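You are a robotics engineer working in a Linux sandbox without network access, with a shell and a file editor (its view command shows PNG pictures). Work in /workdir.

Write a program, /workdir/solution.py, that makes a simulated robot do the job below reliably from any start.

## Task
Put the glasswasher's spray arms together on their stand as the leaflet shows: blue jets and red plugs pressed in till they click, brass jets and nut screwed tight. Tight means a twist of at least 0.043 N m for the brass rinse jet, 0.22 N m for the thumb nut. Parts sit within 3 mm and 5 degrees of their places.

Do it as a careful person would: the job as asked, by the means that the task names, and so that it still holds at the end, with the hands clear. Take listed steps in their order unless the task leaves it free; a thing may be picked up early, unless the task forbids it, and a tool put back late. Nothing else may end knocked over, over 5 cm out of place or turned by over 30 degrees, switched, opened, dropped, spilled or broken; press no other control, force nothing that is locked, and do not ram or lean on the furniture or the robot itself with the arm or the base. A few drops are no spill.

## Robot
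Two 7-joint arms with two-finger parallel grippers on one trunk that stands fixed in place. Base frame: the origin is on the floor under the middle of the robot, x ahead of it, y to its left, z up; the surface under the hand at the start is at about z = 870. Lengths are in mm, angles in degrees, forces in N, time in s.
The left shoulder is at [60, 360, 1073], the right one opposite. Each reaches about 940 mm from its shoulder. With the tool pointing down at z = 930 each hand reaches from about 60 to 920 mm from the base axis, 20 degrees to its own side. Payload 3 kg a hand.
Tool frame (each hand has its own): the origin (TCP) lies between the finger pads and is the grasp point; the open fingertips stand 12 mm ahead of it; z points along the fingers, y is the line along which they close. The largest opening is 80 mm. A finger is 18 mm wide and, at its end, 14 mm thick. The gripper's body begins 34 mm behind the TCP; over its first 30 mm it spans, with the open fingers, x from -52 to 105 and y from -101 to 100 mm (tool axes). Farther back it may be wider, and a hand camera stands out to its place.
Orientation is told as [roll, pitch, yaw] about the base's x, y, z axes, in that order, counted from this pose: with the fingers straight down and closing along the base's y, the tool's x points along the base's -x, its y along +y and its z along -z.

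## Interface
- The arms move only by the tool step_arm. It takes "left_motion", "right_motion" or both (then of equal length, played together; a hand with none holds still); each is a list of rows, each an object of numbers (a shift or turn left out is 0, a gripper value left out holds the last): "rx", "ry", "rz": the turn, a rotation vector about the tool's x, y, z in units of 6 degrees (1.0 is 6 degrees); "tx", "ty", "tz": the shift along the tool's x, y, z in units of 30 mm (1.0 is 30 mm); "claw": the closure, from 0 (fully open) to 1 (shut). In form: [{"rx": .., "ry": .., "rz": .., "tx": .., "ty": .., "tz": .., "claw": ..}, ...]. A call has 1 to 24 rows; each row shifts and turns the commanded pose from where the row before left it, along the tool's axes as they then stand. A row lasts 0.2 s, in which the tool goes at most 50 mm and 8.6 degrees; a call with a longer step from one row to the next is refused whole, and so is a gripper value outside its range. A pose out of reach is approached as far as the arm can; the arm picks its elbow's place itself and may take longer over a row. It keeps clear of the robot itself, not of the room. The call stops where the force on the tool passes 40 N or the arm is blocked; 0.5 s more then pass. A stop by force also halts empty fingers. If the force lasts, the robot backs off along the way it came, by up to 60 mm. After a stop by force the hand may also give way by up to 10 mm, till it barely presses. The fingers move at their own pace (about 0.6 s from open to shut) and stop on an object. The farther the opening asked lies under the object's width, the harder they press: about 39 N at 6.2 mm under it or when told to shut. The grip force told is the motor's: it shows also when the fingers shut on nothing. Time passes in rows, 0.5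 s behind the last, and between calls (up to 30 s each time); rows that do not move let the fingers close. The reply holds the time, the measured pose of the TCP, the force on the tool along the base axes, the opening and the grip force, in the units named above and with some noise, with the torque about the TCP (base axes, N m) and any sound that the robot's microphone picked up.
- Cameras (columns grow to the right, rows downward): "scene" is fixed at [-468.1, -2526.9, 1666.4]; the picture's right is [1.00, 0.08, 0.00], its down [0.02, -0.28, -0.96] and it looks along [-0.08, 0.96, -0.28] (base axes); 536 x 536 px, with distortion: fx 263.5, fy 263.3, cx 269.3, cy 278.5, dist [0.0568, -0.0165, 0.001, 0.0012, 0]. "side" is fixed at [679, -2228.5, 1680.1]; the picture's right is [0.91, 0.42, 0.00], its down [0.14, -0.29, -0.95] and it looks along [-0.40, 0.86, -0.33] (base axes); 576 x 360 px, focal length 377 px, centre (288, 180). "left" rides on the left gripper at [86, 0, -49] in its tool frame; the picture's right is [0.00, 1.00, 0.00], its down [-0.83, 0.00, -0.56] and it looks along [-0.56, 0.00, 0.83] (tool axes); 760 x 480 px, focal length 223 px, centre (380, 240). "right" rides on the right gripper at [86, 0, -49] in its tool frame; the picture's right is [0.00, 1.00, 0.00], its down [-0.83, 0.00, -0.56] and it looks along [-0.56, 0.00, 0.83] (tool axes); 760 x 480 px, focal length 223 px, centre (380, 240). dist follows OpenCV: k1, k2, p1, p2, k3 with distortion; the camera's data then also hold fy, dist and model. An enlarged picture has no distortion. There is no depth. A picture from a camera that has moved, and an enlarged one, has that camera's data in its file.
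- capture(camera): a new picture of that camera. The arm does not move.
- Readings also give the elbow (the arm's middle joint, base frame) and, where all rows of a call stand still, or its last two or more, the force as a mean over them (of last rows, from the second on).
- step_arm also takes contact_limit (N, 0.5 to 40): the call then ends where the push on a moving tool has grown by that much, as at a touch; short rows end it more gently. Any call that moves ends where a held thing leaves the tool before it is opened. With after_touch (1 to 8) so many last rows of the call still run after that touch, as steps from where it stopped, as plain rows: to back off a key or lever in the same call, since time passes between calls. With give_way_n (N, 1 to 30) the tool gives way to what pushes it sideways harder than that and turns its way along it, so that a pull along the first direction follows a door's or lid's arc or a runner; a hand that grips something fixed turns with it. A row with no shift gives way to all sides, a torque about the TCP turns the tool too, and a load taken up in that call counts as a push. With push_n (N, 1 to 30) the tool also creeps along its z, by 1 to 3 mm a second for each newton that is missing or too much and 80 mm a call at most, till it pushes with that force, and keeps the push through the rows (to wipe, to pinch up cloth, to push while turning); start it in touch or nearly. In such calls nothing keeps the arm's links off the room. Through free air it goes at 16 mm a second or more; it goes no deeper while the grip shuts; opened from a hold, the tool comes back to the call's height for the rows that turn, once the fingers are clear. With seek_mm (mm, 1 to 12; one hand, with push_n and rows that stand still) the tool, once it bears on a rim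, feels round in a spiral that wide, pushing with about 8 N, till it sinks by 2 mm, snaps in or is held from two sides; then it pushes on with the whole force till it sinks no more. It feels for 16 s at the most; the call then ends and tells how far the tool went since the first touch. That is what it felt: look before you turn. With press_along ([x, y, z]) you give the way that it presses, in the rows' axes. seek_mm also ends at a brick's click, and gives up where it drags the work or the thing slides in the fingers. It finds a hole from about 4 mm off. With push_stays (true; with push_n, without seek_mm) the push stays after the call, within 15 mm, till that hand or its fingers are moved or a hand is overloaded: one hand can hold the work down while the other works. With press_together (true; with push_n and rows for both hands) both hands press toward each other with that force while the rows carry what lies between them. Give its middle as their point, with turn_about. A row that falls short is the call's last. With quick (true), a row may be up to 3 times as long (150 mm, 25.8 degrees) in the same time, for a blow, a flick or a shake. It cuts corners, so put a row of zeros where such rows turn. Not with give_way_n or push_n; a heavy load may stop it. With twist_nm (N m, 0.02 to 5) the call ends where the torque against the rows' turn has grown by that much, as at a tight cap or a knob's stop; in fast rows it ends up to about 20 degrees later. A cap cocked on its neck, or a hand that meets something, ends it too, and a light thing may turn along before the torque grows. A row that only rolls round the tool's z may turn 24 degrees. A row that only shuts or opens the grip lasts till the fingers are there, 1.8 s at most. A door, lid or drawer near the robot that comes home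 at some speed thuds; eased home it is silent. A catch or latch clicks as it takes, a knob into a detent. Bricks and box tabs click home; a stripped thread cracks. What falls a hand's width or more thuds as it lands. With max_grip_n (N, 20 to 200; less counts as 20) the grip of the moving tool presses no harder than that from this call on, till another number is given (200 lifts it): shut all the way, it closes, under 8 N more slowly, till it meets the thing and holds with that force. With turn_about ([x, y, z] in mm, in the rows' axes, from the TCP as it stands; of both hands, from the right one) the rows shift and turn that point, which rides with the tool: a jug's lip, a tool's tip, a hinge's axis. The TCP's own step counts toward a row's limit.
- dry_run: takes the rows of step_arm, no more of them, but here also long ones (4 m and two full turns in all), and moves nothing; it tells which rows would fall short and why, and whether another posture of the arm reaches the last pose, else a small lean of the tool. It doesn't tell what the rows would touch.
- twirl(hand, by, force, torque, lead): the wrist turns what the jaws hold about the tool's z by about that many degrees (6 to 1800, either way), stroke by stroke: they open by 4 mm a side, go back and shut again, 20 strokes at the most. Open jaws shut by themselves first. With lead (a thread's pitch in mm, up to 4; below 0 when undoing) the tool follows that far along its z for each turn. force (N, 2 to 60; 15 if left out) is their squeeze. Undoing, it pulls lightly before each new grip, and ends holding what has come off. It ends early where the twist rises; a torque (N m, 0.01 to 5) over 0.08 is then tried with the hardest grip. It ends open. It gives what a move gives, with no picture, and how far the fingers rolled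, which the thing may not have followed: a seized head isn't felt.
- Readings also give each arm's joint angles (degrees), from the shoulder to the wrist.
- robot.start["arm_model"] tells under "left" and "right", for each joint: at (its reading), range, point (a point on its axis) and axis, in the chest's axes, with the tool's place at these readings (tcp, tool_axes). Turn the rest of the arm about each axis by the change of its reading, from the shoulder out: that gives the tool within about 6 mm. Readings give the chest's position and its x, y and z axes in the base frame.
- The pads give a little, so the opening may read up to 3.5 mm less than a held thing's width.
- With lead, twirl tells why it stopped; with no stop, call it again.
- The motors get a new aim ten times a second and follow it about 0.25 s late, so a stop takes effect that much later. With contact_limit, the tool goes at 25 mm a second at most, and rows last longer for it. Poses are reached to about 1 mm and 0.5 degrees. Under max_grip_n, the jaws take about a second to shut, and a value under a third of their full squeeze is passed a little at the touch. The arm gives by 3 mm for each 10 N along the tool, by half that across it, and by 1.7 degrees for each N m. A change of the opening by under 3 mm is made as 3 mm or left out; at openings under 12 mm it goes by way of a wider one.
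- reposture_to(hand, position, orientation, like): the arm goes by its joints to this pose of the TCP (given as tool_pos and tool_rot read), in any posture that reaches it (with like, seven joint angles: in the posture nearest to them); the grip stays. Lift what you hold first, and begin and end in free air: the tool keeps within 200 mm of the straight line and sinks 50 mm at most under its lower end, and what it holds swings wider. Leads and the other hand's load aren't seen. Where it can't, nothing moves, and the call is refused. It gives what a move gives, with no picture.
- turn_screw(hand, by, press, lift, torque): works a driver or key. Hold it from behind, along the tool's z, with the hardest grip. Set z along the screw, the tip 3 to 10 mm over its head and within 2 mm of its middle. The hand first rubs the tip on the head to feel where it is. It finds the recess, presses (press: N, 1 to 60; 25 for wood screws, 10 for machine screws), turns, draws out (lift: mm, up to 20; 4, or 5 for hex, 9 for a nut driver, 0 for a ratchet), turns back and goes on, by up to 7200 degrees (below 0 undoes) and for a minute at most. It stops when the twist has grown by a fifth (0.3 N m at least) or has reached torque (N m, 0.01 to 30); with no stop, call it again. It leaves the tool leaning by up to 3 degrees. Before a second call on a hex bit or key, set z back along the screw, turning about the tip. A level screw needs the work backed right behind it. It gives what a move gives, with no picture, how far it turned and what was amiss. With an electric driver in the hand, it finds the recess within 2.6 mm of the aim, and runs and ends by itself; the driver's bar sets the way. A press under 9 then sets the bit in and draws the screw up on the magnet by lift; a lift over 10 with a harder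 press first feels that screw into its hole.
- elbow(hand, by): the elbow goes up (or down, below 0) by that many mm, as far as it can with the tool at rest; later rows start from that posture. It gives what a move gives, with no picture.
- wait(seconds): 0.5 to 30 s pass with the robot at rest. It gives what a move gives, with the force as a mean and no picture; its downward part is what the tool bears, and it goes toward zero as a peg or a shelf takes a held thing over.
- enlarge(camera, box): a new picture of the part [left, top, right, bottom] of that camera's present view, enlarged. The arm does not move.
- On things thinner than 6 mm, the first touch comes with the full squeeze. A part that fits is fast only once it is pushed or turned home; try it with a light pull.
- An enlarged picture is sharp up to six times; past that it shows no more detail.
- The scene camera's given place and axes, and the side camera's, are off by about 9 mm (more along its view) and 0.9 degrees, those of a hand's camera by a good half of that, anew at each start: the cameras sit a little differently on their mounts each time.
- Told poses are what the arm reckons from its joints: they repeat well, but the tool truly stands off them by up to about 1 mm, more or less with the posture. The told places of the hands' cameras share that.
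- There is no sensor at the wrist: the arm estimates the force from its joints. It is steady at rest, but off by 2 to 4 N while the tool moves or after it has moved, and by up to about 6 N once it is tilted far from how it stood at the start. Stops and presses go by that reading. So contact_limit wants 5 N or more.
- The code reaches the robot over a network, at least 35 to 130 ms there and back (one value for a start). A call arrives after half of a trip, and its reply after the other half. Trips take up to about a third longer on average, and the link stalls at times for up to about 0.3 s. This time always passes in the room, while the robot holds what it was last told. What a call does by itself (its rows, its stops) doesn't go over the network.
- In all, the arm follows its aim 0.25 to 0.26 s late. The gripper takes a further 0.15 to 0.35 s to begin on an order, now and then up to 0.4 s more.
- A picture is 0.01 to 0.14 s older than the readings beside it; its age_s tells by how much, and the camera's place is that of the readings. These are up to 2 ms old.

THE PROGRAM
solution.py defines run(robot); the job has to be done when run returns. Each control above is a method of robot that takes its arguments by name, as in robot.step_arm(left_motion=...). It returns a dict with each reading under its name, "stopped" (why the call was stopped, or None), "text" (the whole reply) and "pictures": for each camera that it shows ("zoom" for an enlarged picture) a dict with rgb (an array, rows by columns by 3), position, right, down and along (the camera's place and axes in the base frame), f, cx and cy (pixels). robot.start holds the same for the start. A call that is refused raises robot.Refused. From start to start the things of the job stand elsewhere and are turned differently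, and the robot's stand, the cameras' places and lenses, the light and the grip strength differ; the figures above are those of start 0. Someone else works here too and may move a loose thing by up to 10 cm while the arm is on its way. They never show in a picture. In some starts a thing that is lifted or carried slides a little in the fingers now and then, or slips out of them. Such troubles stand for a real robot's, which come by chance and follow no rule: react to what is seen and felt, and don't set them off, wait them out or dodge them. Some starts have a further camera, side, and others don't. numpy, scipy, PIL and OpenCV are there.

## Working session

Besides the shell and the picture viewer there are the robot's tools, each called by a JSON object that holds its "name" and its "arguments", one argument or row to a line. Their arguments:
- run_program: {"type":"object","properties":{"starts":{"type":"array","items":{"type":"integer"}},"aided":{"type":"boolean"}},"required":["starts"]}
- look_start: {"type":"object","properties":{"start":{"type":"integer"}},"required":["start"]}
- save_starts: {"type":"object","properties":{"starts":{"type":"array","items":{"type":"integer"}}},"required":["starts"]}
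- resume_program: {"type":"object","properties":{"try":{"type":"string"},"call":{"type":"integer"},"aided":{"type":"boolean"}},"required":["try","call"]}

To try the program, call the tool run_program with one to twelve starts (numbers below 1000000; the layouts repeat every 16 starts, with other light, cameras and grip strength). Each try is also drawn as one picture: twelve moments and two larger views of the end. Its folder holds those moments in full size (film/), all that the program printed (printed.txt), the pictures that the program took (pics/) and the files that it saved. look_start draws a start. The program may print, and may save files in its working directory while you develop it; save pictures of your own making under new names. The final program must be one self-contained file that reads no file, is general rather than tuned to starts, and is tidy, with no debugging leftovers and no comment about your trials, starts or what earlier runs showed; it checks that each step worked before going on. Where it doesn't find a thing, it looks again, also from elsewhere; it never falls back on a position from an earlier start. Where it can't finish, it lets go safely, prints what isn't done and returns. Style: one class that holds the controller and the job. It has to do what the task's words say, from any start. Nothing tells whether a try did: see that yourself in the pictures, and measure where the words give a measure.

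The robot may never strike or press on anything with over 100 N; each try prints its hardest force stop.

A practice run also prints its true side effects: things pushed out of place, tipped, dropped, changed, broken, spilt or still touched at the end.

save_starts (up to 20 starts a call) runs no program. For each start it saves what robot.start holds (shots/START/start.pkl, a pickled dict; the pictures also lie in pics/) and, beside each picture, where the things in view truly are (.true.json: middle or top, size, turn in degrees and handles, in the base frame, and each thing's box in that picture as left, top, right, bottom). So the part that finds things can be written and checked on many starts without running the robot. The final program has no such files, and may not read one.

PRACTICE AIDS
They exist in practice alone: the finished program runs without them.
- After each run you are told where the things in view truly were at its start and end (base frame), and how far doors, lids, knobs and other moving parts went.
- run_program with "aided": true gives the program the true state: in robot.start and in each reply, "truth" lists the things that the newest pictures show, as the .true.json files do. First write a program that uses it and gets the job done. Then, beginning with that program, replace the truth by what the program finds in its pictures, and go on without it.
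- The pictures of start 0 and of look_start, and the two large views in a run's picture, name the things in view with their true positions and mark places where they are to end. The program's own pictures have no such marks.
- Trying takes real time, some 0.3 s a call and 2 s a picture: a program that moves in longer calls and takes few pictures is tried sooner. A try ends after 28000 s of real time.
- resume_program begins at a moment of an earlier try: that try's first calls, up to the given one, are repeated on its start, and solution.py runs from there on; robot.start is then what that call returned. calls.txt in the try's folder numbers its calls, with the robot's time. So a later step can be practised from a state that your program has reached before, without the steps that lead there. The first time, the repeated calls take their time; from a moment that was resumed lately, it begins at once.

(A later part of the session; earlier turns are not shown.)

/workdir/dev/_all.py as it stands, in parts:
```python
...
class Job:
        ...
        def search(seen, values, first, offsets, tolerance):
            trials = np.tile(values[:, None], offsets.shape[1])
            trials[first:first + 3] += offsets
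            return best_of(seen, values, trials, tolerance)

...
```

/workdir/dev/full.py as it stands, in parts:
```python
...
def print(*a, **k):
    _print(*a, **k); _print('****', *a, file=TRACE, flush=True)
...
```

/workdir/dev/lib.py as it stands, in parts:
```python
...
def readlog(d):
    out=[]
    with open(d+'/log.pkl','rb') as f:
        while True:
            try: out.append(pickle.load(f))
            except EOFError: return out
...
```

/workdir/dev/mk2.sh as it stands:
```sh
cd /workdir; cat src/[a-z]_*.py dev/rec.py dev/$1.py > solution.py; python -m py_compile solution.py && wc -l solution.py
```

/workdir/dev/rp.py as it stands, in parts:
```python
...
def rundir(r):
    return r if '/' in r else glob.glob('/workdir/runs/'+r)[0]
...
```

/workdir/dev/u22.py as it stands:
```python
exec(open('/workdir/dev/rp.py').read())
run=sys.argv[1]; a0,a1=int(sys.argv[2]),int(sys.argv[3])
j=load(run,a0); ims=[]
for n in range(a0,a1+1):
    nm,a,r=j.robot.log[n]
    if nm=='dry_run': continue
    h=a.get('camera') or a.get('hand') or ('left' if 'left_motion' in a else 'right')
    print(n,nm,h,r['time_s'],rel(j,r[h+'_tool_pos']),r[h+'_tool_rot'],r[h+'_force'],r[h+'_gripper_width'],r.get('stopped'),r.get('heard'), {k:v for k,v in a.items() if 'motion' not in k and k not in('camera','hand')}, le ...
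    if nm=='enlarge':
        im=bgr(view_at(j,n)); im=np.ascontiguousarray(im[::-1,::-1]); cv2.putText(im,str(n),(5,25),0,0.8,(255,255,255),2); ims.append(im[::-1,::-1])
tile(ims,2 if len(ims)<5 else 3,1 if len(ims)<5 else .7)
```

View /workdir/my/v.png

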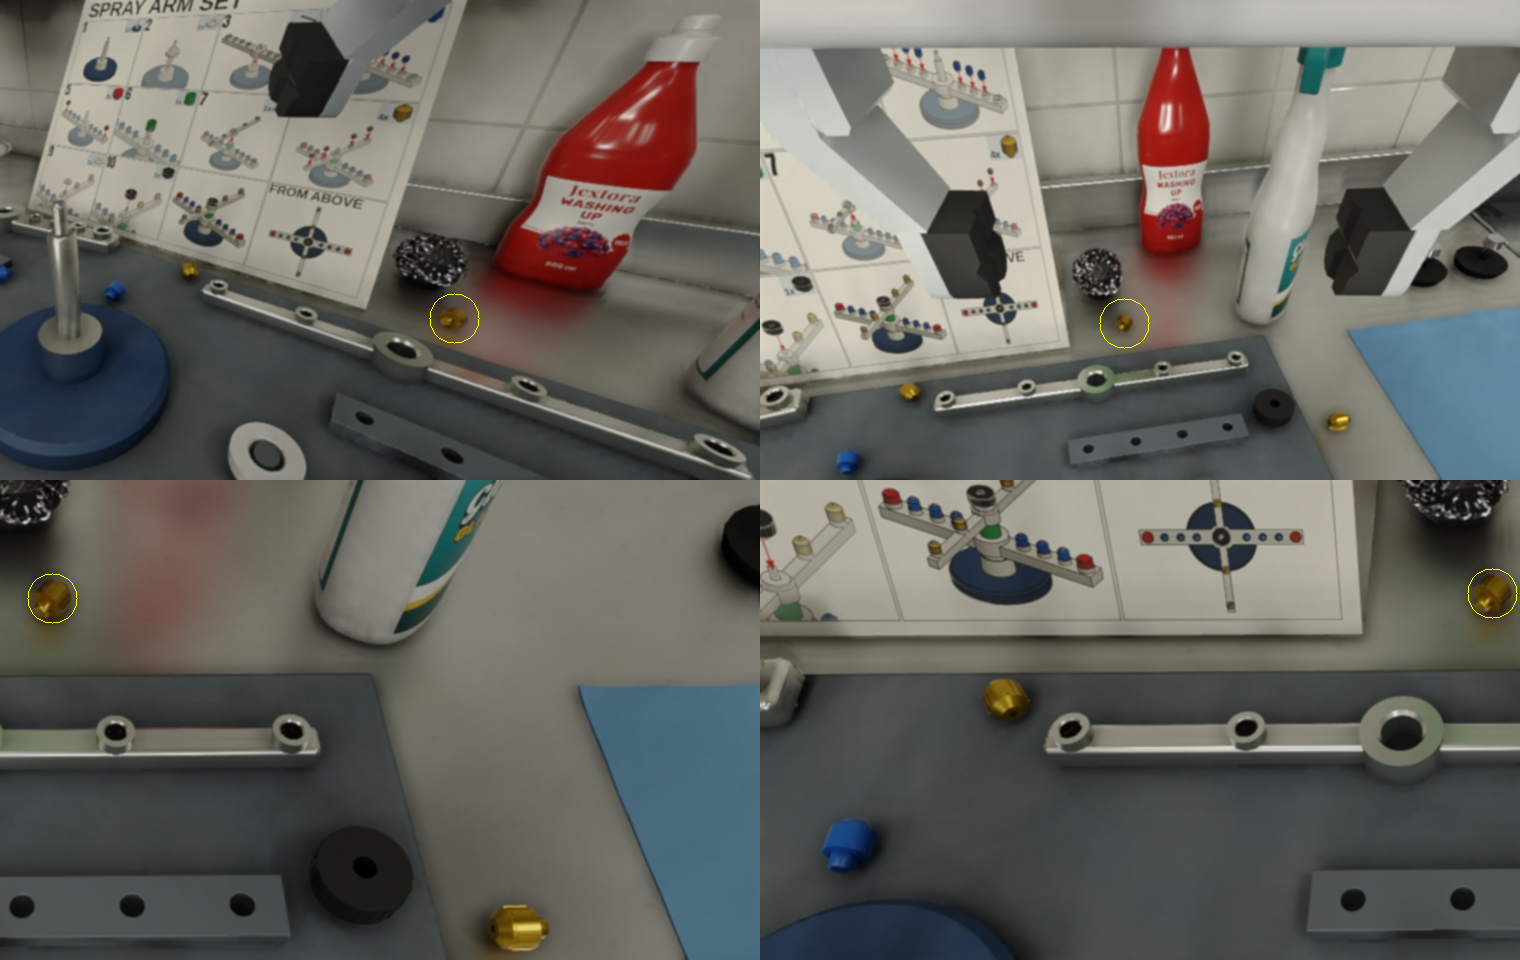

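```bash
cd /workdir && export OMP_NUM_THREADS=1 && sed -i "s/^    print(n,nm,h,r\['time_s'\]/    if nm!='enlarge': print(n,nm,h,r['time_s']/" dev/u22.py && python dev/u22.py 023_start18 495 510
```

```text
495 step_arm right 889.2 [65.0, -245.4, 46.3] [0.1, 0.2, 19.5] [-0.2, -1.2, -1.0] 13.7 None None {} 3
497 step_arm right 892.1 [0.8, -61.9, 145.1] [0.1, 0.1, 39.9] [-0.3, 0.2, -0.3] 13.7 None None {} 11
500 step_arm right 894.0 [0.0, -62.9, 133.2] [0.1, 0.2, 39.9] [0.0, -0.5, -0.4] 13.7 None None {} 3
501 step_arm right 895.5 [0.9, -62.8, 127.8] [-0.2, -0.3, 40.4] [0.2, -1.8, -0.4] 13.7 None None {'contact_limit': 9} 5
502 step_arm right 897.0 [0.8, -62.8, 127.8] [-0.2, -0.3, 40.4] [0.3, -1.7, -0.7] 22.6 None None {} 1
503 step_arm right 898.5 [0.7, -62.8, 172.3] [-0.2, -0.3, 40.4] [-1.0, -1.6, -1.1] 22.6 None None {} 4
504 step_arm right 899.2 [0.7, -62.8, 172.1] [-0.2, -0.3, 40.4] [-1.0, -1.4, -1.1] 22.6 None None {} 1
506 step_arm right 900.9 [0.9, -62.3, 163.1] [0.1, 0.1, 39.9] [0.2, -0.2, -0.6] 22.6 None None {} 5
509 step_arm right 903.9 [-30.3, -69.3, 249.9] [0.2, -0.1, 0.2] [-0.4, -0.2, -0.5] 22.6 None None {} 10
```

View /workdir/my/v.png

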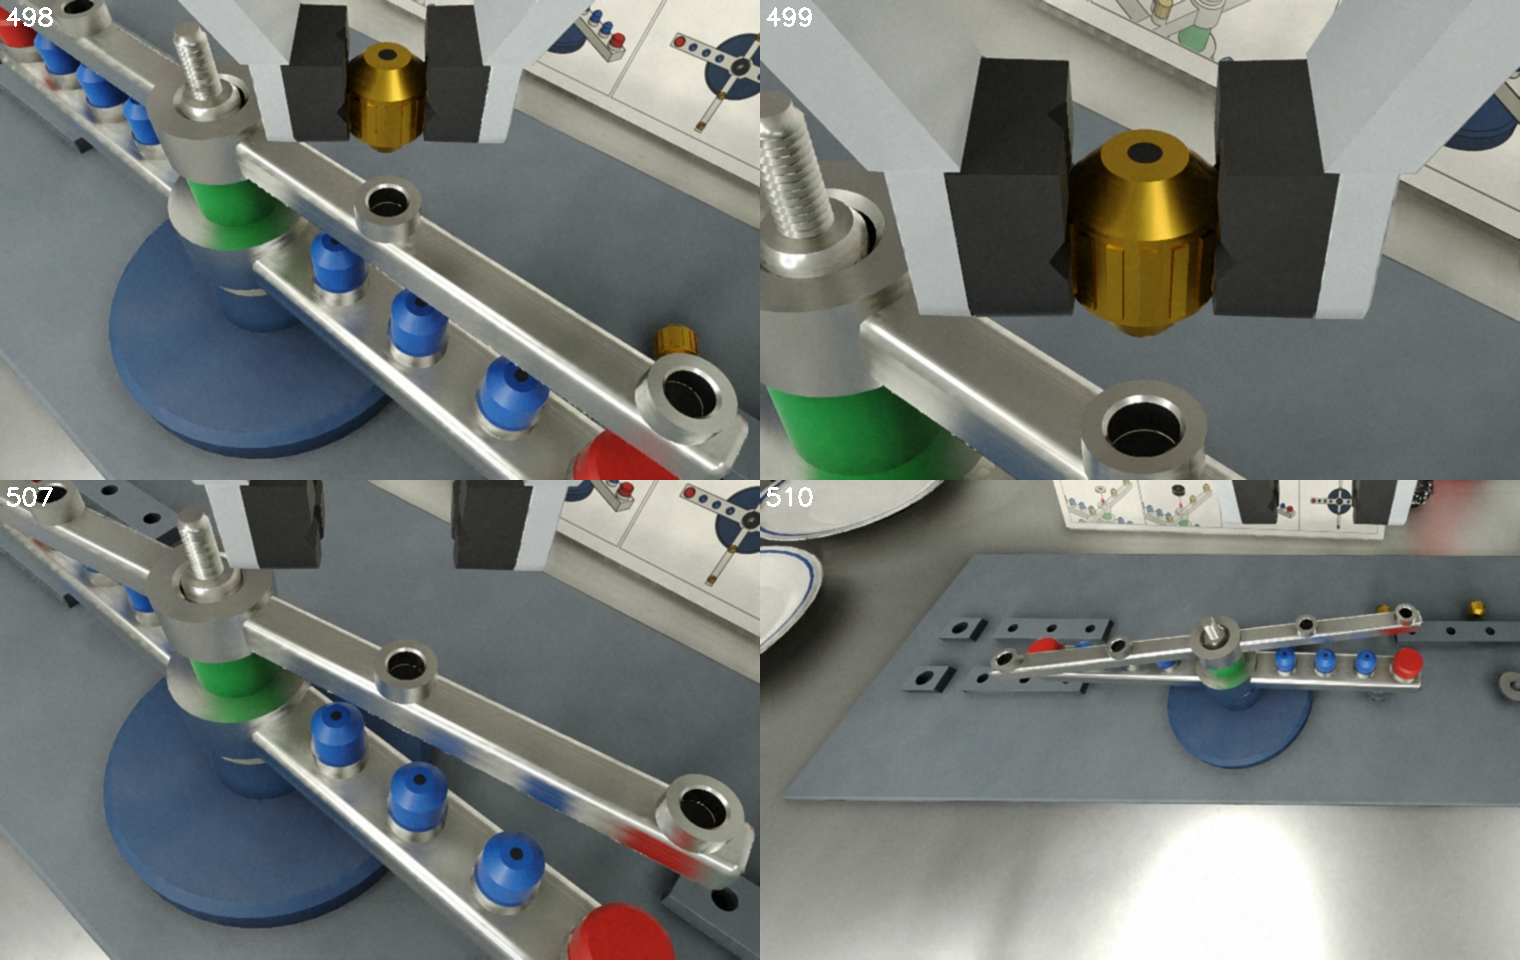

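```bash
cd /workdir && export OMP_NUM_THREADS=1 && python dev/u22.py 023_start17 495 515
```

```text
495 step_arm right 962.8 [-153.1, -274.6, 32.0] [-0.2, 45.3, 14.4] [-0.7, 2.0, -0.2] 13.7 None None {} 3
497 step_arm right 967.2 [2.2, -137.0, 197.0] [-0.2, -44.8, 60.2] [-2.1, -0.9, -1.8] 13.7 None None {} 18
499 step_arm right 968.8 [4.5, -137.4, 143.5] [-0.3, -44.7, 59.7] [-2.5, -2.5, -2.0] 13.7 None None {} 3
501 step_arm right 970.3 [4.2, -138.5, 133.5] [0.3, -44.8, 59.4] [-3.3, 0.4, -2.1] 13.7 None None {} 3
502 step_arm right 972.1 [4.2, -137.6, 125.9] [-0.4, -45.1, 59.9] [-2.5, -1.0, -0.7] 13.7 None None {'contact_limit': 9} 6
503 step_arm right 973.7 [4.3, -137.6, 125.9] [-0.3, -45.1, 59.9] [-2.6, -1.1, -0.9] 22.7 None None {} 1
504 step_arm right 975.2 [4.4, -137.8, 170.4] [0.2, -44.9, 59.8] [-2.3, -1.0, -3.5] 22.7 None None {} 4
505 step_arm right 976.0 [4.3, -137.7, 170.5] [0.1, -45.0, 59.9] [-2.1, -0.9, -3.2] 22.7 None None {} 1
507 step_arm right 979.2 [8.2, -131.9, 162.9] [0.2, 0.0, 30.0] [-0.3, -0.4, 0.4] 22.7 None None {} 12
509 step_arm right 980.8 [4.1, -131.5, 144.7] [0.2, 0.0, 30.0] [-1.1, 1.3, -1.0] 22.7 None None {} 3
510 step_arm right 983.0 [3.6, -132.7, 132.3] [-0.2, -0.1, 30.0] [-2.0, -1.0, 0.0] 22.7 None None {'contact_limit': 8} 8
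511 twirl right 1014.2 [3.6, -132.1, 129.0] [-0.3, 0.0, 89.5] [-0.9, -1.6, -0.1] 0.0 the grip shut on nothing thud {'by': 1800, 'force': 15, 'torque': 0.07, 'lead': 1.25} 0
512 step_arm right 1015.3 [3.0, -132.1, 157.1] [0.2, -0.1, 89.5] [-2.5, 0.6, -1.4] 0.0 None None {} 2
514 step_arm right 1018.4 [3.7, -132.4, 158.2] [-0.3, -0.1, 29.8] [0.4, 0.2, 0.4] 0.0 None None {} 12
```

View /workdir/my/v.png

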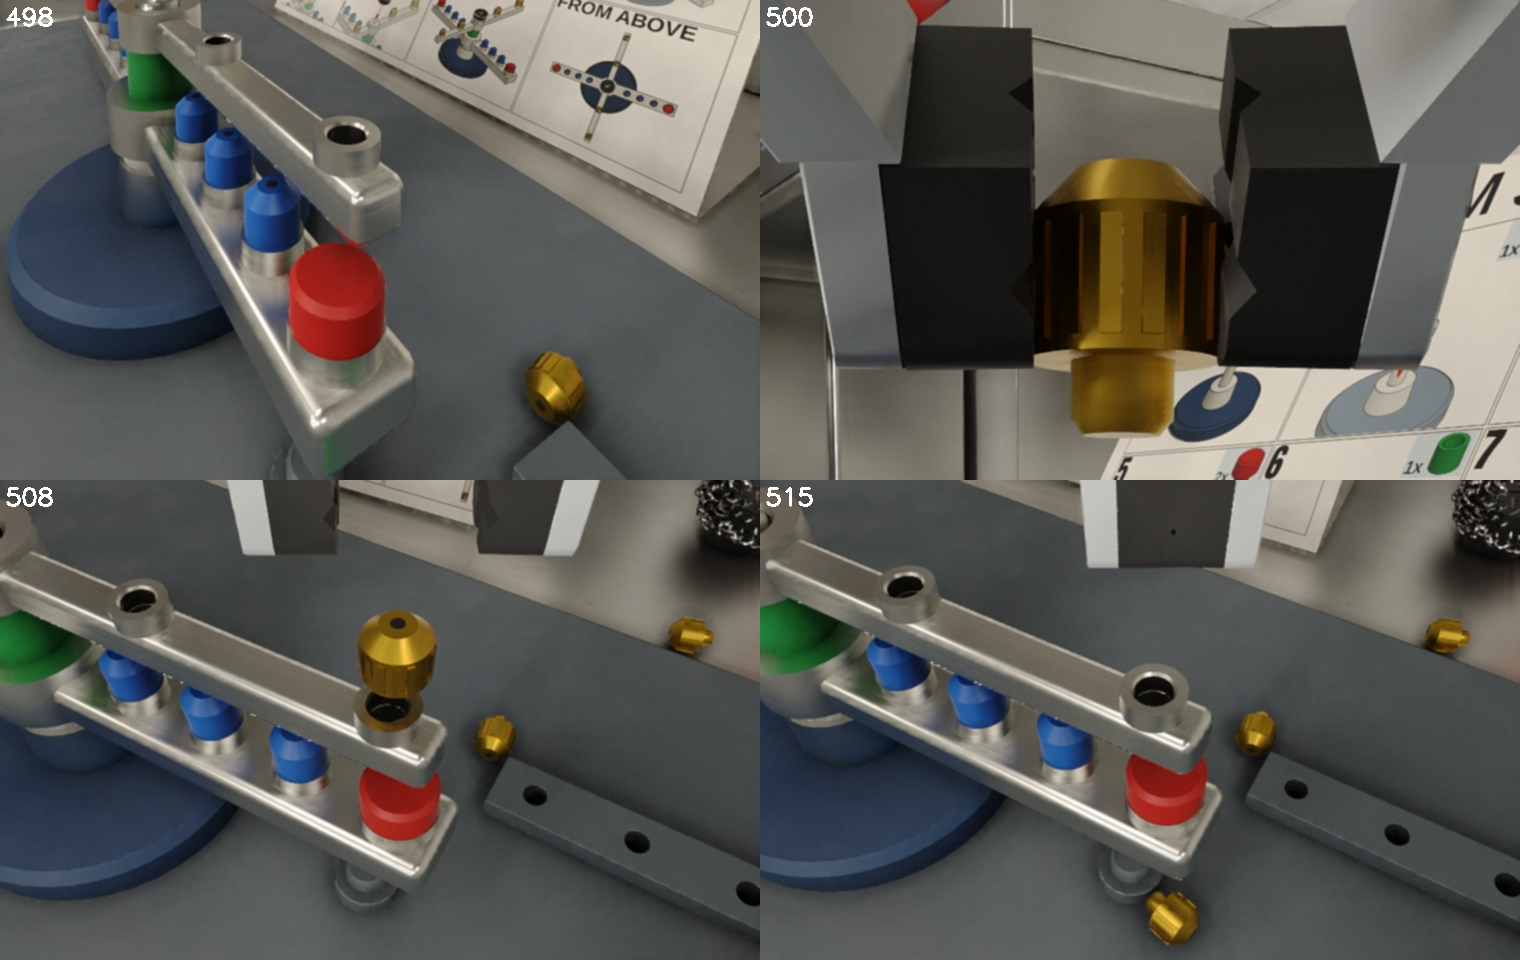

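```bash
cd /workdir && export OMP_NUM_THREADS=1 && grep -n -B28 'gap 9.47' runs/023_start17/trace.txt | cut -c1-150; cat dev/u13.py
```

```text
189-[453 802s]   seat [-1.5, 62.3, 111.1] t0.8 h91.1 s0.60
190-[455 803s]   held [2.3, -0.0, 15.0] p-45.3 y0.0 -> [2.9, -0.0, 15.2] p-45.2 y0.2 s0.61
191-[457 807s]   lower 0.4 [-0.3, -0.1] [-2.3, -0.4, -0.9] 
192-[463 813s]   seat [-1.7, 62.2, 110.8] t0.2 h91.0 s0.70
193-[463 813s]   gap 3.72 t0.4 s0.80
194-[465 817s]   lower 0.4 [0.3, 0.0] [0.2, -1.0, -0.8] 
195-[466 879s]   twirl 1030.0 7 None 
196-[467 901s]   twirl 32.0 2 the twist at the wrist rose to the torque asked for 
197-[468 913s]   twirl 2.0 2 the twist at the wrist rose to the torque asked for 
198-[468 913s]   screw right True
199-[472 917s]   seat [-3.8, 62.1, 110.8] t0.3 h93.4 s0.62
200-[472 917s]   gap 0.04 t0.2 s0.82
201-[472 917s] PICK brass jet [-111.6, -148.1, -0.3] t90 h-85 s0.58 right [-111.7, -147.1, 7.5, 0.0, 5.5] o29 c17
202-[476 926s]   seen brass jet [-112.1, -148.5, -0.4] t90 h-85 s0.82
203-[478 932s]   lower -0.2 [0.7, -0.0] [-1.4, 0.2, -1.7] 
204-[480 934s]   got [-111.5, -147.5, 32.5, 0.2, 5.6] w19.3 False
205-[480 934s] DOWN
206-[481 934s]   held [0.7, 4.0, 7.7] p90.2 y-57.3 -> [1.2, 4.0, 7.4] p51.3 y-57.3 s0.60
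207-[485 943s]   lower 0.3 [0.5, -0.3] [0.2, -0.5, -0.3] 
208-[487 946s] PICK brass jet [-160.2, -278.7, -0.5] t90 h15 s0.82 right [-153.9, -277.1, 7.6, 45.0, 14.6] o25 c10
209-[491 954s]   seen brass jet [-160.1, -277.0, -0.3] t90 h14 s0.83
210-[493 960s]   lower 0.0 [0.1, 0.0] [-3.8, 2.0, -1.7] 
211-[495 963s]   got [-153.4, -275.2, 32.3, 45.3, 14.4] w14.9 True
212-[495 963s] IN -132 [3.8, -138.4, 125.5, -44.6, 59.6] lack0.0
213-[498 967s]   seat [8.0, -131.7, 111.4] t0.2 h93.5 s0.61
214-[500 969s]   held [2.5, 0.0, 13.9] p-44.6 y-0.0 -> [2.8, 0.1, 13.9] p-45.0 y-0.4 s0.64
215-[502 972s]   lower 0.1 [-0.1, 0.3] [-2.5, -1.0, -0.7] 
216-[508 979s]   seat [3.3, -132.1, 110.7] t0.7 h91.5 s0.68
217:[508 979s]   gap 9.47 t4.4 s0.58
exec(open('/workdir/dev/rp.py').read())
import re
def recal(d):
    log=readlog(rundir(d)); j=Job(Record(start=decode(log[0][2]))); j.find_stand(); V=[]
    for nm,a,r in log[1:]:
        if nm!='refused': j.readings.update({k:v for k,v in r.items() if k!='pictures'})
        if nm=='enlarge' and len(V)<8: V.append(j.view(a['camera'],decode(r)['pictures']['zoom']))
    j.solve_mounts([V[3],V[7]],[V[0],V[2],V[4],V[6]]); return j
for d in ('021_start5','021_start4','021_start6'):
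    c=recal(d); tr=open(rundir(d)+'/trace.txt').read()
    for m in re.finditer(r'\[(\d+) \d+s\] IN (\S+) .*\n\[(\d+) \d+s\]   seat.*\n\[(\d+) \d+s\]   held.*\n\[(\d+) \d+s\]   lower.*\n(.*\n.*)',tr):
        n0,sock,n1,n2,n3=int(m[1]),float(m[2]),int(m[3]),int(m[4]),int(m[5])
        if abs(sock) not in (62,132): continue
        j=load(d,n0); j.mounts,j.offsets,j.stand=c.mounts,c.offsets,c.stand; h=j.held.hand
        v=view_at(j,n1); j.look_at_arm(v,j.mounted(NARROW_ARM),8); seat=j.seat(BRASS_JET,sock)
        v=view_at(j,n2); trials = grid(around(7, 0.7), [0], around(7, 0.7), [0], around(20, 5), [0])
        f=track(v,v.tool,j.held,j.scenery(v,j.held),(3,.3,3,2,6,2),trials,.6)
        at(j,n3); E=inv(seat)@j.tool(h)@f.frame
        fin=carry(inv(j.mounted(NARROW_ARM).frame)@j.tool(h),spread_jaws(FINGERS,j.held.width+RELEASE))
        over=fin[(abs(fin[:,1])<9)&(abs(fin[:,0])<146)]
        print(d,n0,h,sock,'yaw-arm',round(wrap(j.pose(h)[4]-heading(seat[:3,0]))),'err',E[:3,3],'tilt',round(tilt(E),1),'lowest finger',fin[:,2].min().round(1),'|',re.sub(r'\[\d+ \d+s\]','',m[6]).replace('\n',';')[:100])
```

```bash
cd /workdir && export OMP_NUM_THREADS=1 && python - <<'EOF'
import glob,re
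# heading of the arm at the look before placing vs. right after placing, for jets
for f in sorted(glob.glob('runs/02[123]_start*/trace.txt')):
    L=open(f).read().split('\n'); out=[]
    for i,l in enumerate(L):
        m=re.search(r'IN (-?[\d.]+) \[([^\]]*)\]',l)
        if m and abs(float(m.group(1))) in (62,132):
            p=[float(x) for x in m.group(2).split(',')]
            prev=[x for x in L[max(0,i-25):i] if ' seat ' in x][-1:]
            seats=[x for x in L[i+1:i+8] if ' seat ' in x][:2]
            h=lambda s: float(re.search(r' h(-?[\d.]+)',s).group(1))
            t=lambda s: float(re.search(r' t(-?[\d.]+)',s).group(1))
            gap=[x for x in L[i+1:i+8] if ' gap ' in x][:1]
            low=[x for x in L[i+1:i+8] if ' lower ' in x][:1]
            if len(seats)==2: out.append(f"{m.group(1)}:p{p[3]:.0f} {h(prev[0]):.1f}>{h(seats[0]):.1f}/{t(seats[0]):.1f}>{h(seats[1]):.1f} l{low[0].split()[3]} g{gap[0].split()[3] if gap else '-'}")
    print(f.split('/')[1],' | '.join(out))
EOF
```

```text
021_start4 -62:p-40 -0.0>89.4/0.1>89.3 l0.6 g3.67 | 62:p-40 87.1>87.4/2.1>88.8 l0.4 g4.04 | -132:p-45 88.5>88.5/0.4>88.4 l-0.0 g3.19 | 132:p-40 88.0>88.1/0.8>88.1 l0.2 g3.50
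021_start5 62:p-40 0.0>89.4/0.2>86.4 l0.6 g4.01 | -62:p-40 86.7>86.9/0.6>88.1 l0.5 g3.83 | -132:p-45 85.5>85.5/0.3>82.4 l0.1 g- | 132:p-40 80.3>80.1/0.5>76.0 l-0.1 g- | -132:p-45 74.8>76.2/0.2>75.4 l0.6 g3.75 | 132:p-45 -90.4>-90.6/0.6>-91.8 l-0.3 g3.88
021_start6 -62:p-40 -0.0>89.5/1.5>89.1 l0.5 g3.67 | -132:p-40 89.2>89.2/0.6>90.4 l0.4 g3.32 | 62:p-40 90.7>88.8/3.2>90.2 l-0.7 g3.85 | 132:p-45 90.4>90.5/0.7>90.9 l-0.4 g3.11
021_start7 
022_start10 
022_start11 62:p0 -0.0>-90.3/0.0>-89.9 l0.4 g3.72 | -132:p-40 -91.4>-91.4/0.2>-90.8 l0.7 g3.40 | 132:p-45 -89.6>-89.7/0.3>-89.5 l-0.0 g3.23 | -62:p-45 -89.1>-89.2/0.3>-89.5 l1.8 g3.80
022_start8 -62:p-40 -0.0>89.8/0.2>90.7 l0.4 g3.59 | 132:p-40 91.6>91.7/3.7>91.8 l0.3 g3.31 | -132:p-45 92.8>93.1/0.4>93.2 l0.8 g3.52 | 62:p-40 93.3>93.2/0.3>93.8 l0.7 g3.63
022_start9 -62:p-40 0.0>89.9/0.1>90.1 l0.8 g3.81 | 132:p-45 90.8>90.9/6.4>92.1 l0.2 g3.58 | -132:p-40 91.6>91.7/0.4>91.7 l0.0 g3.42 | 62:p-40 91.8>91.7/0.2>92.4 l0.9 g3.91
023_start16 Traceback (most recent call last):
  File "<stdin>", line 15, in <module>
IndexError: list index out of range
```

```bash
cd /workdir && sed -n '1,3p;492,510p' runs/023_start18/calls.txt | cut -c1-200; echo; sed -n '494,506p' runs/023_start17/calls.txt | cut -c1-200; cat dev/mkres.py; cat shots/0/*left*.true.json 2>/dev/null | head -c 1200; ls shots/0 shots/0/pics
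```

```text
1 1.1 s step_arm
2 1.2 s dry_run
3 4.2 s step_arm
492 884.4 s step_arm
493 886.8 s step_arm
494 888.0 s step_arm
495 889.2 s step_arm
496 889.3 s dry_run
497 892.1 s step_arm
498 892.1 s enlarge
499 892.6 s enlarge
500 894.0 s step_arm
501 895.5 s step_arm
502 897.0 s step_arm
503 898.5 s step_arm
504 899.2 s step_arm
505 899.3 s dry_run
506 900.9 s step_arm
507 901.0 s enlarge
508 901.2 s dry_run
509 903.9 s step_arm
510 903.9 s enlarge

494 961.6 s step_arm
495 962.8 s step_arm
496 963.0 s dry_run
497 967.2 s step_arm
498 967.3 s enlarge
499 968.8 s step_arm
500 968.9 s enlarge
501 970.3 s step_arm
502 972.1 s step_arm
503 973.7 s step_arm
504 975.2 s step_arm
505 976.0 s step_arm
506 976.1 s dry_run
exec(open('/workdir/dev/rp.py').read())
import io,base64,zlib,os
d,n=sys.argv[1],int(sys.argv[2]); j=load(d,n); print('resume at call',j.robot.n,rundir(d))
st={k:v for k,v in vars(j).items() if k in 'yaws offsets mounts whites bench stand leaflet calibrated finished parts held pending done dead_ends phantoms'.split()}
for p in [*j.parts,j.held]:
    if p is None: continue
    if not hasattr(p,'socket'): p.socket=None
    if p.fitted and p.kind in ARMS: p.model=p.kind
start=dict(j.robot.start); start['pictures']={c:{k:v for k,v in p.items() if k!='rgb'} for c,p in start['pictures'].items()}
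class P(pickle.Pickler):
    def persistent_id(s,o): return next((k.name for k in LEAFLET_ORDER if k is o),None) if isinstance(o,Record) else None
b=io.BytesIO(); P(b).dump((start,{k:v for k,v in j.readings.items() if k!='pictures'},st))
os.system('sh /workdir/dev/mk2.sh full')
open('/workdir/solution.py','a').write('\nRESUME = %r\nTWEAK = %r\n'%(base64.b64encode(zlib.compress(b.getvalue())).decode(), sys.argv[3] if len(sys.argv)>3 else ''))
shots/0:
pics
start.pkl

shots/0/pics:
000_left.json
000_left.png
000_left.true.json
000_right.json
000_right.png
000_right.true.json
000_scene.json
000_scene.png
000_scene.true.json
000_side.json
000_side.png
000_side.true.json
```

```bash
cd /workdir && export OMP_NUM_THREADS=1 && cat shots/0/pics/000_left.true.json | head -c 700; echo; cat > dev/mkexp.py <<'EOF'
exec(open('/workdir/dev/rp.py').read())
seq={}
for run,a,b in (('023_start18',500,503),('023_start17',501,504)):
    log=readlog(rundir(run)); seq[run]=[(log[n][0],log[n][1]) for n in range(a,b+1)]
    print(run,[(n,log[n][1]) for n in range(a-2,a)])
open('/workdir/solution.py','w').write('''
SEQ=%r
def show(tag,r):
    print(tag, r.get('time_s'), r.get('right_tool_pos'), r.get('right_tool_rot'), r.get('right_force'), r.get('right_gripper_width'), r.get('stopped'))
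    t=r.get('truth') or []
    for k in t:
        s=str(k)
        if 'narrow' in s or 'brass' in s: print('    ',{a:b for a,b in k.items() if 'box' not in a} if isinstance(k,dict) else k)
def run(robot):
    show('start',robot.start)
    r=robot.wait(seconds=0.5); show('wait',r)
    seq=SEQ['023_start18' if r['right_tool_pos'][1]>-130 else '023_start17']
    show('pic',robot.enlarge(camera='right',box=[285,140,475,260]))
    for name,a in seq:
        show(name,getattr(robot,name)(**a))
        show('pic',robot.enlarge(camera='right',box=[285,140,475,260]))
'''%seq)
EOF
python dev/mkexp.py
```

```text
{"time_s": 0.0, "things": [{"name": "thrust ring", "centre": [710.0, -100.0, 891.0], "size": [36.0, 36.0, 8.0], "yaw": -90.0, "tilt": 0, "foot_top_z": [887.0, 895.0], "box": [217, 203, 241, 222]}, {"name": "wide wash arm", "centre": [846.0, 256.0, 889.0], "size": [302.0, 46.0, 23.0], "yaw": -82.0, "tilt": 0, "foot_top_z": [878.0, 901.0], "box": [347, 252, 486, 281]}, {"name": "spacer sleeve", "centre": [710.0, -165.0, 889.0], "size": [27.0, 27.0, 22.0], "yaw": -90.0, "tilt": 0, "foot_top_z": [878.0, 900.0], "box": [182, 203, 207, 221]}, {"name": "narrow rinse arm", "centre": [840.0, -155.0, 887.0], "size": [290.0, 34.0, 19.0], "yaw": -90.0, "tilt": 0, "foot_top_z": [878.0, 897.0], "box": [16
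023_start18 [(498, {'camera': 'right', 'box': [228, 158, 540, 355]}), (499, {'camera': 'right', 'box': [299, 261, 465, 366]})]
023_start17 [(499, {'right_motion': [{'tx': 0.6226484885788485, 'ty': -0.03094243481658244, 'tz': 0.6325257024236862, 'rx': -0.0006510650534936451, 'ry': 0.01952607114445271, 'rz': 0.03294431158290474}, {'tx': 0.5512920416406852, 'ty': -0.02940072839902541, 'tz': 0.5624306621847192, 'rx': 0.028945884494998204, 'ry': 0.017276423682575214, 'rz': 0.029320777216727892}, {'tx': 0.06981056791213784, 'ty': -0.0037285789048496555, 'tz': 0.07150232378835426, 'rx': 0.0036690333547079895, 'ry': 0.0021921400751667474, 'rz': 0.003724138422801611}]}), (500, {'camera': 'right', 'box': [302, 292, 430, 373]})]
```

```bash
cd /workdir && sed -i 's/\[285,140,475,260\]/[270,255,490,394]/g' dev/mkexp.py && OMP_NUM_THREADS=1 python dev/mkexp.py >/dev/null
```

```text
(no output)
```

{"name": "resume_program", "arguments": {
  "try": "023_start18",
  "call": 499,
  "aided": true
}}

```text
start 18: the program ran to its end; ended at 899 s after 10 calls; force stops 0; side effects: none; picture: runs/024_start18/film.png
truly, at the start (base frame, mm): thrust ring middle [660.0, -150.0, 891.0], turned -90.0 degrees; wide wash arm middle [790.0, 155.0, 889.0], turned -90.0 degrees; spacer sleeve middle [644.0, -207.0, 889.0], turned -23.0 degrees; narrow rinse arm middle [790.0, -205.0, 887.0], turned -90.0 degrees; spindle washer middle [660.0, -275.0, 888.0], turned -90.0 degrees; push-in jet middle [627.0, 264.0, 885.0], turned 174.0 degrees; push-in jet middle [695.0, 200.0, 885.0], turned -161.0 degrees; push-in jet middle [697.0, 100.0, 885.0], turned 56.0 degrees; push-in jet middle [619.0, 133.0, 885.0], turned 111.0 degrees; push-in jet middle [579.0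, 160.0, 885.0], turned -76.0 degrees; push-in jet middle [744.0, -17.0, 885.0], turned -121.0 degrees; flush plug middle [665.0, 275.0, 889.0], turned -90.0 degrees; flush plug middle [720.0, 275.0, 889.0], turned -90.0 degrees; brass rinse jet middle [750.0, -258.0, 885.0], turned 162.0 degrees; brass rinse jet middle [738.0, -158.0, 885.0], turned 30.0 degrees; brass rinse jet middle [720.0, -270.0, 891.0], turned -90.0 degrees
truly, at the end (base frame, mm): thrust ring middle [656.0, -24.0, 922.0], turned -80.0 degrees; wide wash arm middle [655.0, -24.0, 937.0], turned -91.0 degrees; spacer sleeve middle [655.0, -25.0, 959.0], turned -32.0 degrees; narrow rinse arm middle [655.0, -25.0, 979.0], turned -53.0 degrees; spindle washer middle [660.0, -275.0, 888.0], turned -90.0 degrees; push-in jet middle [656.0, 22.0, 953.0], turned 0.0 degrees; push-in jet middle [653.0, -130.0, 953.0], turned -179.0 degrees; push-in jet middle [654.0, -70.0, 953.0], turned -81.0 degrees; push-in jet middle [658.0, 81.0, 953.0], turned 125.0 degrees; push-in jet middle [653.0, -100.0, 953.0], turned -164.0 degrees; push-in jet middle [657.0, 51.0, 953.0], turned 126.0 degrees; flush plug middle [652.0, -161.0, 951.0], turned -122.0 degrees; flush plug middle [659.0, 112.0, 951.0], turned -117.0 degrees; brass rinse jet middle [748.0, -264.0, 886.0], turned -107.0 degrees; brass rinse jet middle [741.0, -164.0, 886.0], turned -62.0 degrees; brass rinse jet middle [852.0, -187.0, 878.0], turned 7.0 degrees
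size': [290.0, 34.0, 19.0], 'yaw': -53.0, 'tilt': 0, 'foot_top_z': [970.0, 989.0]}
     {'name': 'brass rinse jet', 'centre': [748.0, -264.0, 886.0], 'size': [15.0, 15.0, 19.0], 'yaw': -107.0, 'tilt': 90, 'foot_top_z': [875.0, 896.0]}
     {'name': 'brass rinse jet', 'centre': [741.0, -164.0, 886.0], 'size': [15.0, 15.0, 19.0], 'yaw': -62.0, 'tilt': 90, 'foot_top_z': [875.0, 896.0]}
     {'name': 'brass rinse jet', 'centre': [857.0, -178.0, 880.0], 'size': [15.0, 15.0, 19.0], 'yaw': -91.0, 'tilt': 37, 'foot_top_z': [867.0, 893.0]}
pic None None None None None None
     {'name': 'narrow rinse arm', 'centre': [655.0, -25.0, 979.0], 'size': [290.0, 34.0, 19.0], 'yaw': -53.0, 'tilt': 0, 'foot_top_z': [970.0, 989.0]}
     {'name': 'brass rinse jet', 'centre': [748.0, -264.0, 886.0], 'size': [15.0, 15.0, 19.0], 'yaw': -107.0, 'tilt': 90, 'foot_top_z': [875.0, 896.0]}
     {'name': 'brass rinse jet', 'centre': [741.0, -164.0, 886.0], 'size': [15.0, 15.0, 19.0], 'yaw': -62.0, 'tilt': 90, 'foot_top_z': [875.0, 896.0]}
     {'name': 'brass rinse jet', 'centre': [856.0, -188.0, 879.0], 'size': [15.0, 15.0, 19.0], 'yaw': 76.0, 'tilt': 98, 'foot_top_z': [870.0, 889.0]}
step_arm 899.4 [656.2, -87.5, 1050.1] [-0.2, -0.3, 40.4] [1.0, -1.1, -1.3] 22.6 None
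     {'name': 'narrow rinse arm', 'centre': [655.0, -25.0, 979.0], 'size': [290.0, 34.0, 19.0], 'yaw': -53.0, 'tilt': 0, 'foot_top_z': [970.0, 989.0]}
     {'name': 'brass rinse jet', 'centre': [748.0, -264.0, 886.0], 'size': [15.0, 15.0, 19.0], 'yaw': -107.0, 'tilt': 90, 'foot_top_z': [875.0, 896.0]}
     {'name': 'brass rinse jet', 'centre': [741.0, -164.0, 886.0], 'size': [15.0, 15.0, 19.0], 'yaw': -62.0, 'tilt': 90, 'foot_top_z': [875.0, 896.0]}
     {'name': 'brass rinse jet', 'centre': [852.0, -187.0, 878.0], 'size': [15.0, 15.0, 19.0], 'yaw': 7.0, 'tilt': 90, 'foot_top_z': [867.0, 888.0]}
pic None None None None None None
     {'name': 'narrow rinse arm', 'centre': [655.0, -25.0, 979.0], 'size': [290.0, 34.0, 19.0], 'yaw': -53.0, 'tilt': 0, 'foot_top_z': [970.0, 989.0]}
     {'name': 'brass rinse jet', 'centre': [748.0, -264.0, 886.0], 'size': [15.0, 15.0, 19.0], 'yaw': -107.0, 'tilt': 90, 'foot_top_z': [875.0, 896.0]}
     {'name': 'brass rinse jet', 'centre': [741.0, -164.0, 886.0], 'size': [15.0, 15.0, 19.0], 'yaw': -62.0, 'tilt': 90, 'foot_top_z': [875.0, 896.0]}
     {'name': 'brass rinse jet', 'centre': [852.0, -187.0, 878.0], 'size': [15.0, 15.0, 19.0], 'yaw': 7.0, 'tilt': 90, 'foot_top_z': [867.0, 888.0]}
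```

```bash
cd /workdir; cut -c1-150 runs/024_start18/printed.txt | grep -v "\[74[18]" ; ls runs/024_start18/pics; python - <<'EOF'
import cv2,glob,numpy as np
fs=sorted(glob.glob('/workdir/runs/024_start18/pics/*zoom.png'))[-5:]
ims=[cv2.resize(cv2.imread(f)[::-1,::-1],None,fx=.7,fy=.7) for f in fs]; ims.append(0*ims[0])
cv2.imwrite('/workdir/my/v.png',np.vstack([np.hstack(ims[:3]),np.hstack(ims[3:6])]))
EOF
```

```text
start 892.6 [656.2, -86.8, 1022.8] [0.1, 0.1, 39.9] [-0.3, 0.3, -0.3] 13.7 None
     {'name': 'narrow rinse arm', 'centre': [656.0, -25.0, 979.0], 'size': [290.0, 34.0, 19.0], 'yaw': -90.0, 'tilt': 0, 'foot_top_z': [970.0, 989.0]}
     {'name': 'brass rinse jet', 'centre': [656.0, -87.0, 1015.0], 'size': [15.0, 15.0, 19.0], 'yaw': -69.0, 'tilt': 1, 'foot_top_z': [1005.0, 1024.0]
wait 893.7 [656.2, -86.8, 1022.8] [0.1, 0.1, 39.9] [-0.2, 0.2, -0.3] 13.7 None
     {'name': 'narrow rinse arm', 'centre': [656.0, -25.0, 979.0], 'size': [290.0, 34.0, 19.0], 'yaw': -90.0, 'tilt': 0, 'foot_top_z': [970.0, 989.0]}
     {'name': 'brass rinse jet', 'centre': [656.0, -87.0, 1015.0], 'size': [15.0, 15.0, 19.0], 'yaw': -69.0, 'tilt': 1, 'foot_top_z': [1005.0, 1024.0]
pic None None None None None None
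     {'name': 'narrow rinse arm', 'centre': [656.0, -25.0, 979.0], 'size': [290.0, 34.0, 19.0], 'yaw': -90.0, 'tilt': 0, 'foot_top_z': [970.0, 989.0]}
     {'name': 'brass rinse jet', 'centre': [656.0, -87.0, 1015.0], 'size': [15.0, 15.0, 19.0], 'yaw': -69.0, 'tilt': 1, 'foot_top_z': [1005.0, 1024.0]
step_arm 894.9 [656.0, -87.7, 1011.9] [0.1, 0.1, 39.9] [0.2, -1.4, -1.2] 13.7 None
     {'name': 'narrow rinse arm', 'centre': [656.0, -25.0, 979.0], 'size': [290.0, 34.0, 19.0], 'yaw': -90.0, 'tilt': 0, 'foot_top_z': [970.0, 989.0]}
     {'name': 'brass rinse jet', 'centre': [656.0, -88.0, 1004.0], 'size': [15.0, 15.0, 19.0], 'yaw': -69.0, 'tilt': 1, 'foot_top_z': [994.0, 1013.0]}
pic None None None None None None
     {'name': 'narrow rinse arm', 'centre': [656.0, -25.0, 979.0], 'size': [290.0, 34.0, 19.0], 'yaw': -90.0, 'tilt': 0, 'foot_top_z': [970.0, 989.0]}
     {'name': 'brass rinse jet', 'centre': [656.0, -88.0, 1004.0], 'size': [15.0, 15.0, 19.0], 'yaw': -69.0, 'tilt': 1, 'foot_top_z': [994.0, 1014.0]}
step_arm 896.6 [656.3, -87.7, 1005.9] [-0.2, -0.3, 40.4] [0.6, -0.5, -1.3] 13.7 None
     {'name': 'narrow rinse arm', 'centre': [655.0, -25.0, 979.0], 'size': [290.0, 34.0, 19.0], 'yaw': -53.0, 'tilt': 0, 'foot_top_z': [970.0, 989.0]}
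     {'name': 'brass rinse jet', 'centre': [656.0, -88.0, 998.0], 'size': [15.0, 15.0, 19.0], 'yaw': -69.0, 'tilt': 1, 'foot_top_z': [988.0, 1007.0]}
pic None None None None None None
     {'name': 'narrow rinse arm', 'centre': [655.0, -25.0, 979.0], 'size': [290.0, 34.0, 19.0], 'yaw': -53.0, 'tilt': 0, 'foot_top_z': [970.0, 989.0]}
     {'name': 'brass rinse jet', 'centre': [656.0, -88.0, 997.0], 'size': [15.0, 15.0, 19.0], 'yaw': -69.0, 'tilt': 1, 'foot_top_z': [988.0, 1007.0]}
step_arm 897.9 [656.3, -87.6, 1005.8] [-0.2, -0.3, 40.4] [0.7, -0.6, -1.2] 22.6 None
     {'name': 'narrow rinse arm', 'centre': [655.0, -25.0, 979.0], 'size': [290.0, 34.0, 19.0], 'yaw': -53.0, 'tilt': 0, 'foot_top_z': [970.0, 989.0]}
     {'name': 'brass rinse jet', 'centre': [857.0, -178.0, 880.0], 'size': [15.0, 15.0, 19.0], 'yaw': -91.0, 'tilt': 37, 'foot_top_z': [867.0, 893.0]}
pic None None None None None None
     {'name': 'narrow rinse arm', 'centre': [655.0, -25.0, 979.0], 'size': [290.0, 34.0, 19.0], 'yaw': -53.0, 'tilt': 0, 'foot_top_z': [970.0, 989.0]}
     {'name': 'brass rinse jet', 'centre': [856.0, -188.0, 879.0], 'size': [15.0, 15.0, 19.0], 'yaw': 76.0, 'tilt': 98, 'foot_top_z': [870.0, 889.0]}
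step_arm 899.4 [656.2, -87.5, 1050.1] [-0.2, -0.3, 40.4] [1.0, -1.1, -1.3] 22.6 None
     {'name': 'narrow rinse arm', 'centre': [655.0, -25.0, 979.0], 'size': [290.0, 34.0, 19.0], 'yaw': -53.0, 'tilt': 0, 'foot_top_z': [970.0, 989.0]}
     {'name': 'brass rinse jet', 'centre': [852.0, -187.0, 878.0], 'size': [15.0, 15.0, 19.0], 'yaw': 7.0, 'tilt': 90, 'foot_top_z': [867.0, 888.0]}
pic None None None None None None
     {'name': 'narrow rinse arm', 'centre': [655.0, -25.0, 979.0], 'size': [290.0, 34.0, 19.0], 'yaw': -53.0, 'tilt': 0, 'foot_top_z': [970.0, 989.0]}
     {'name': 'brass rinse jet', 'centre': [852.0, -187.0, 878.0], 'size': [15.0, 15.0, 19.0], 'yaw': 7.0, 'tilt': 90, 'foot_top_z': [867.0, 888.0]}
549_zoom.json
549_zoom.png
551_zoom.json
551_zoom.png
553_zoom.json
553_zoom.png
556_zoom.json
556_zoom.png
558_zoom.json
558_zoom.png
560_zoom.json
560_zoom.png
```

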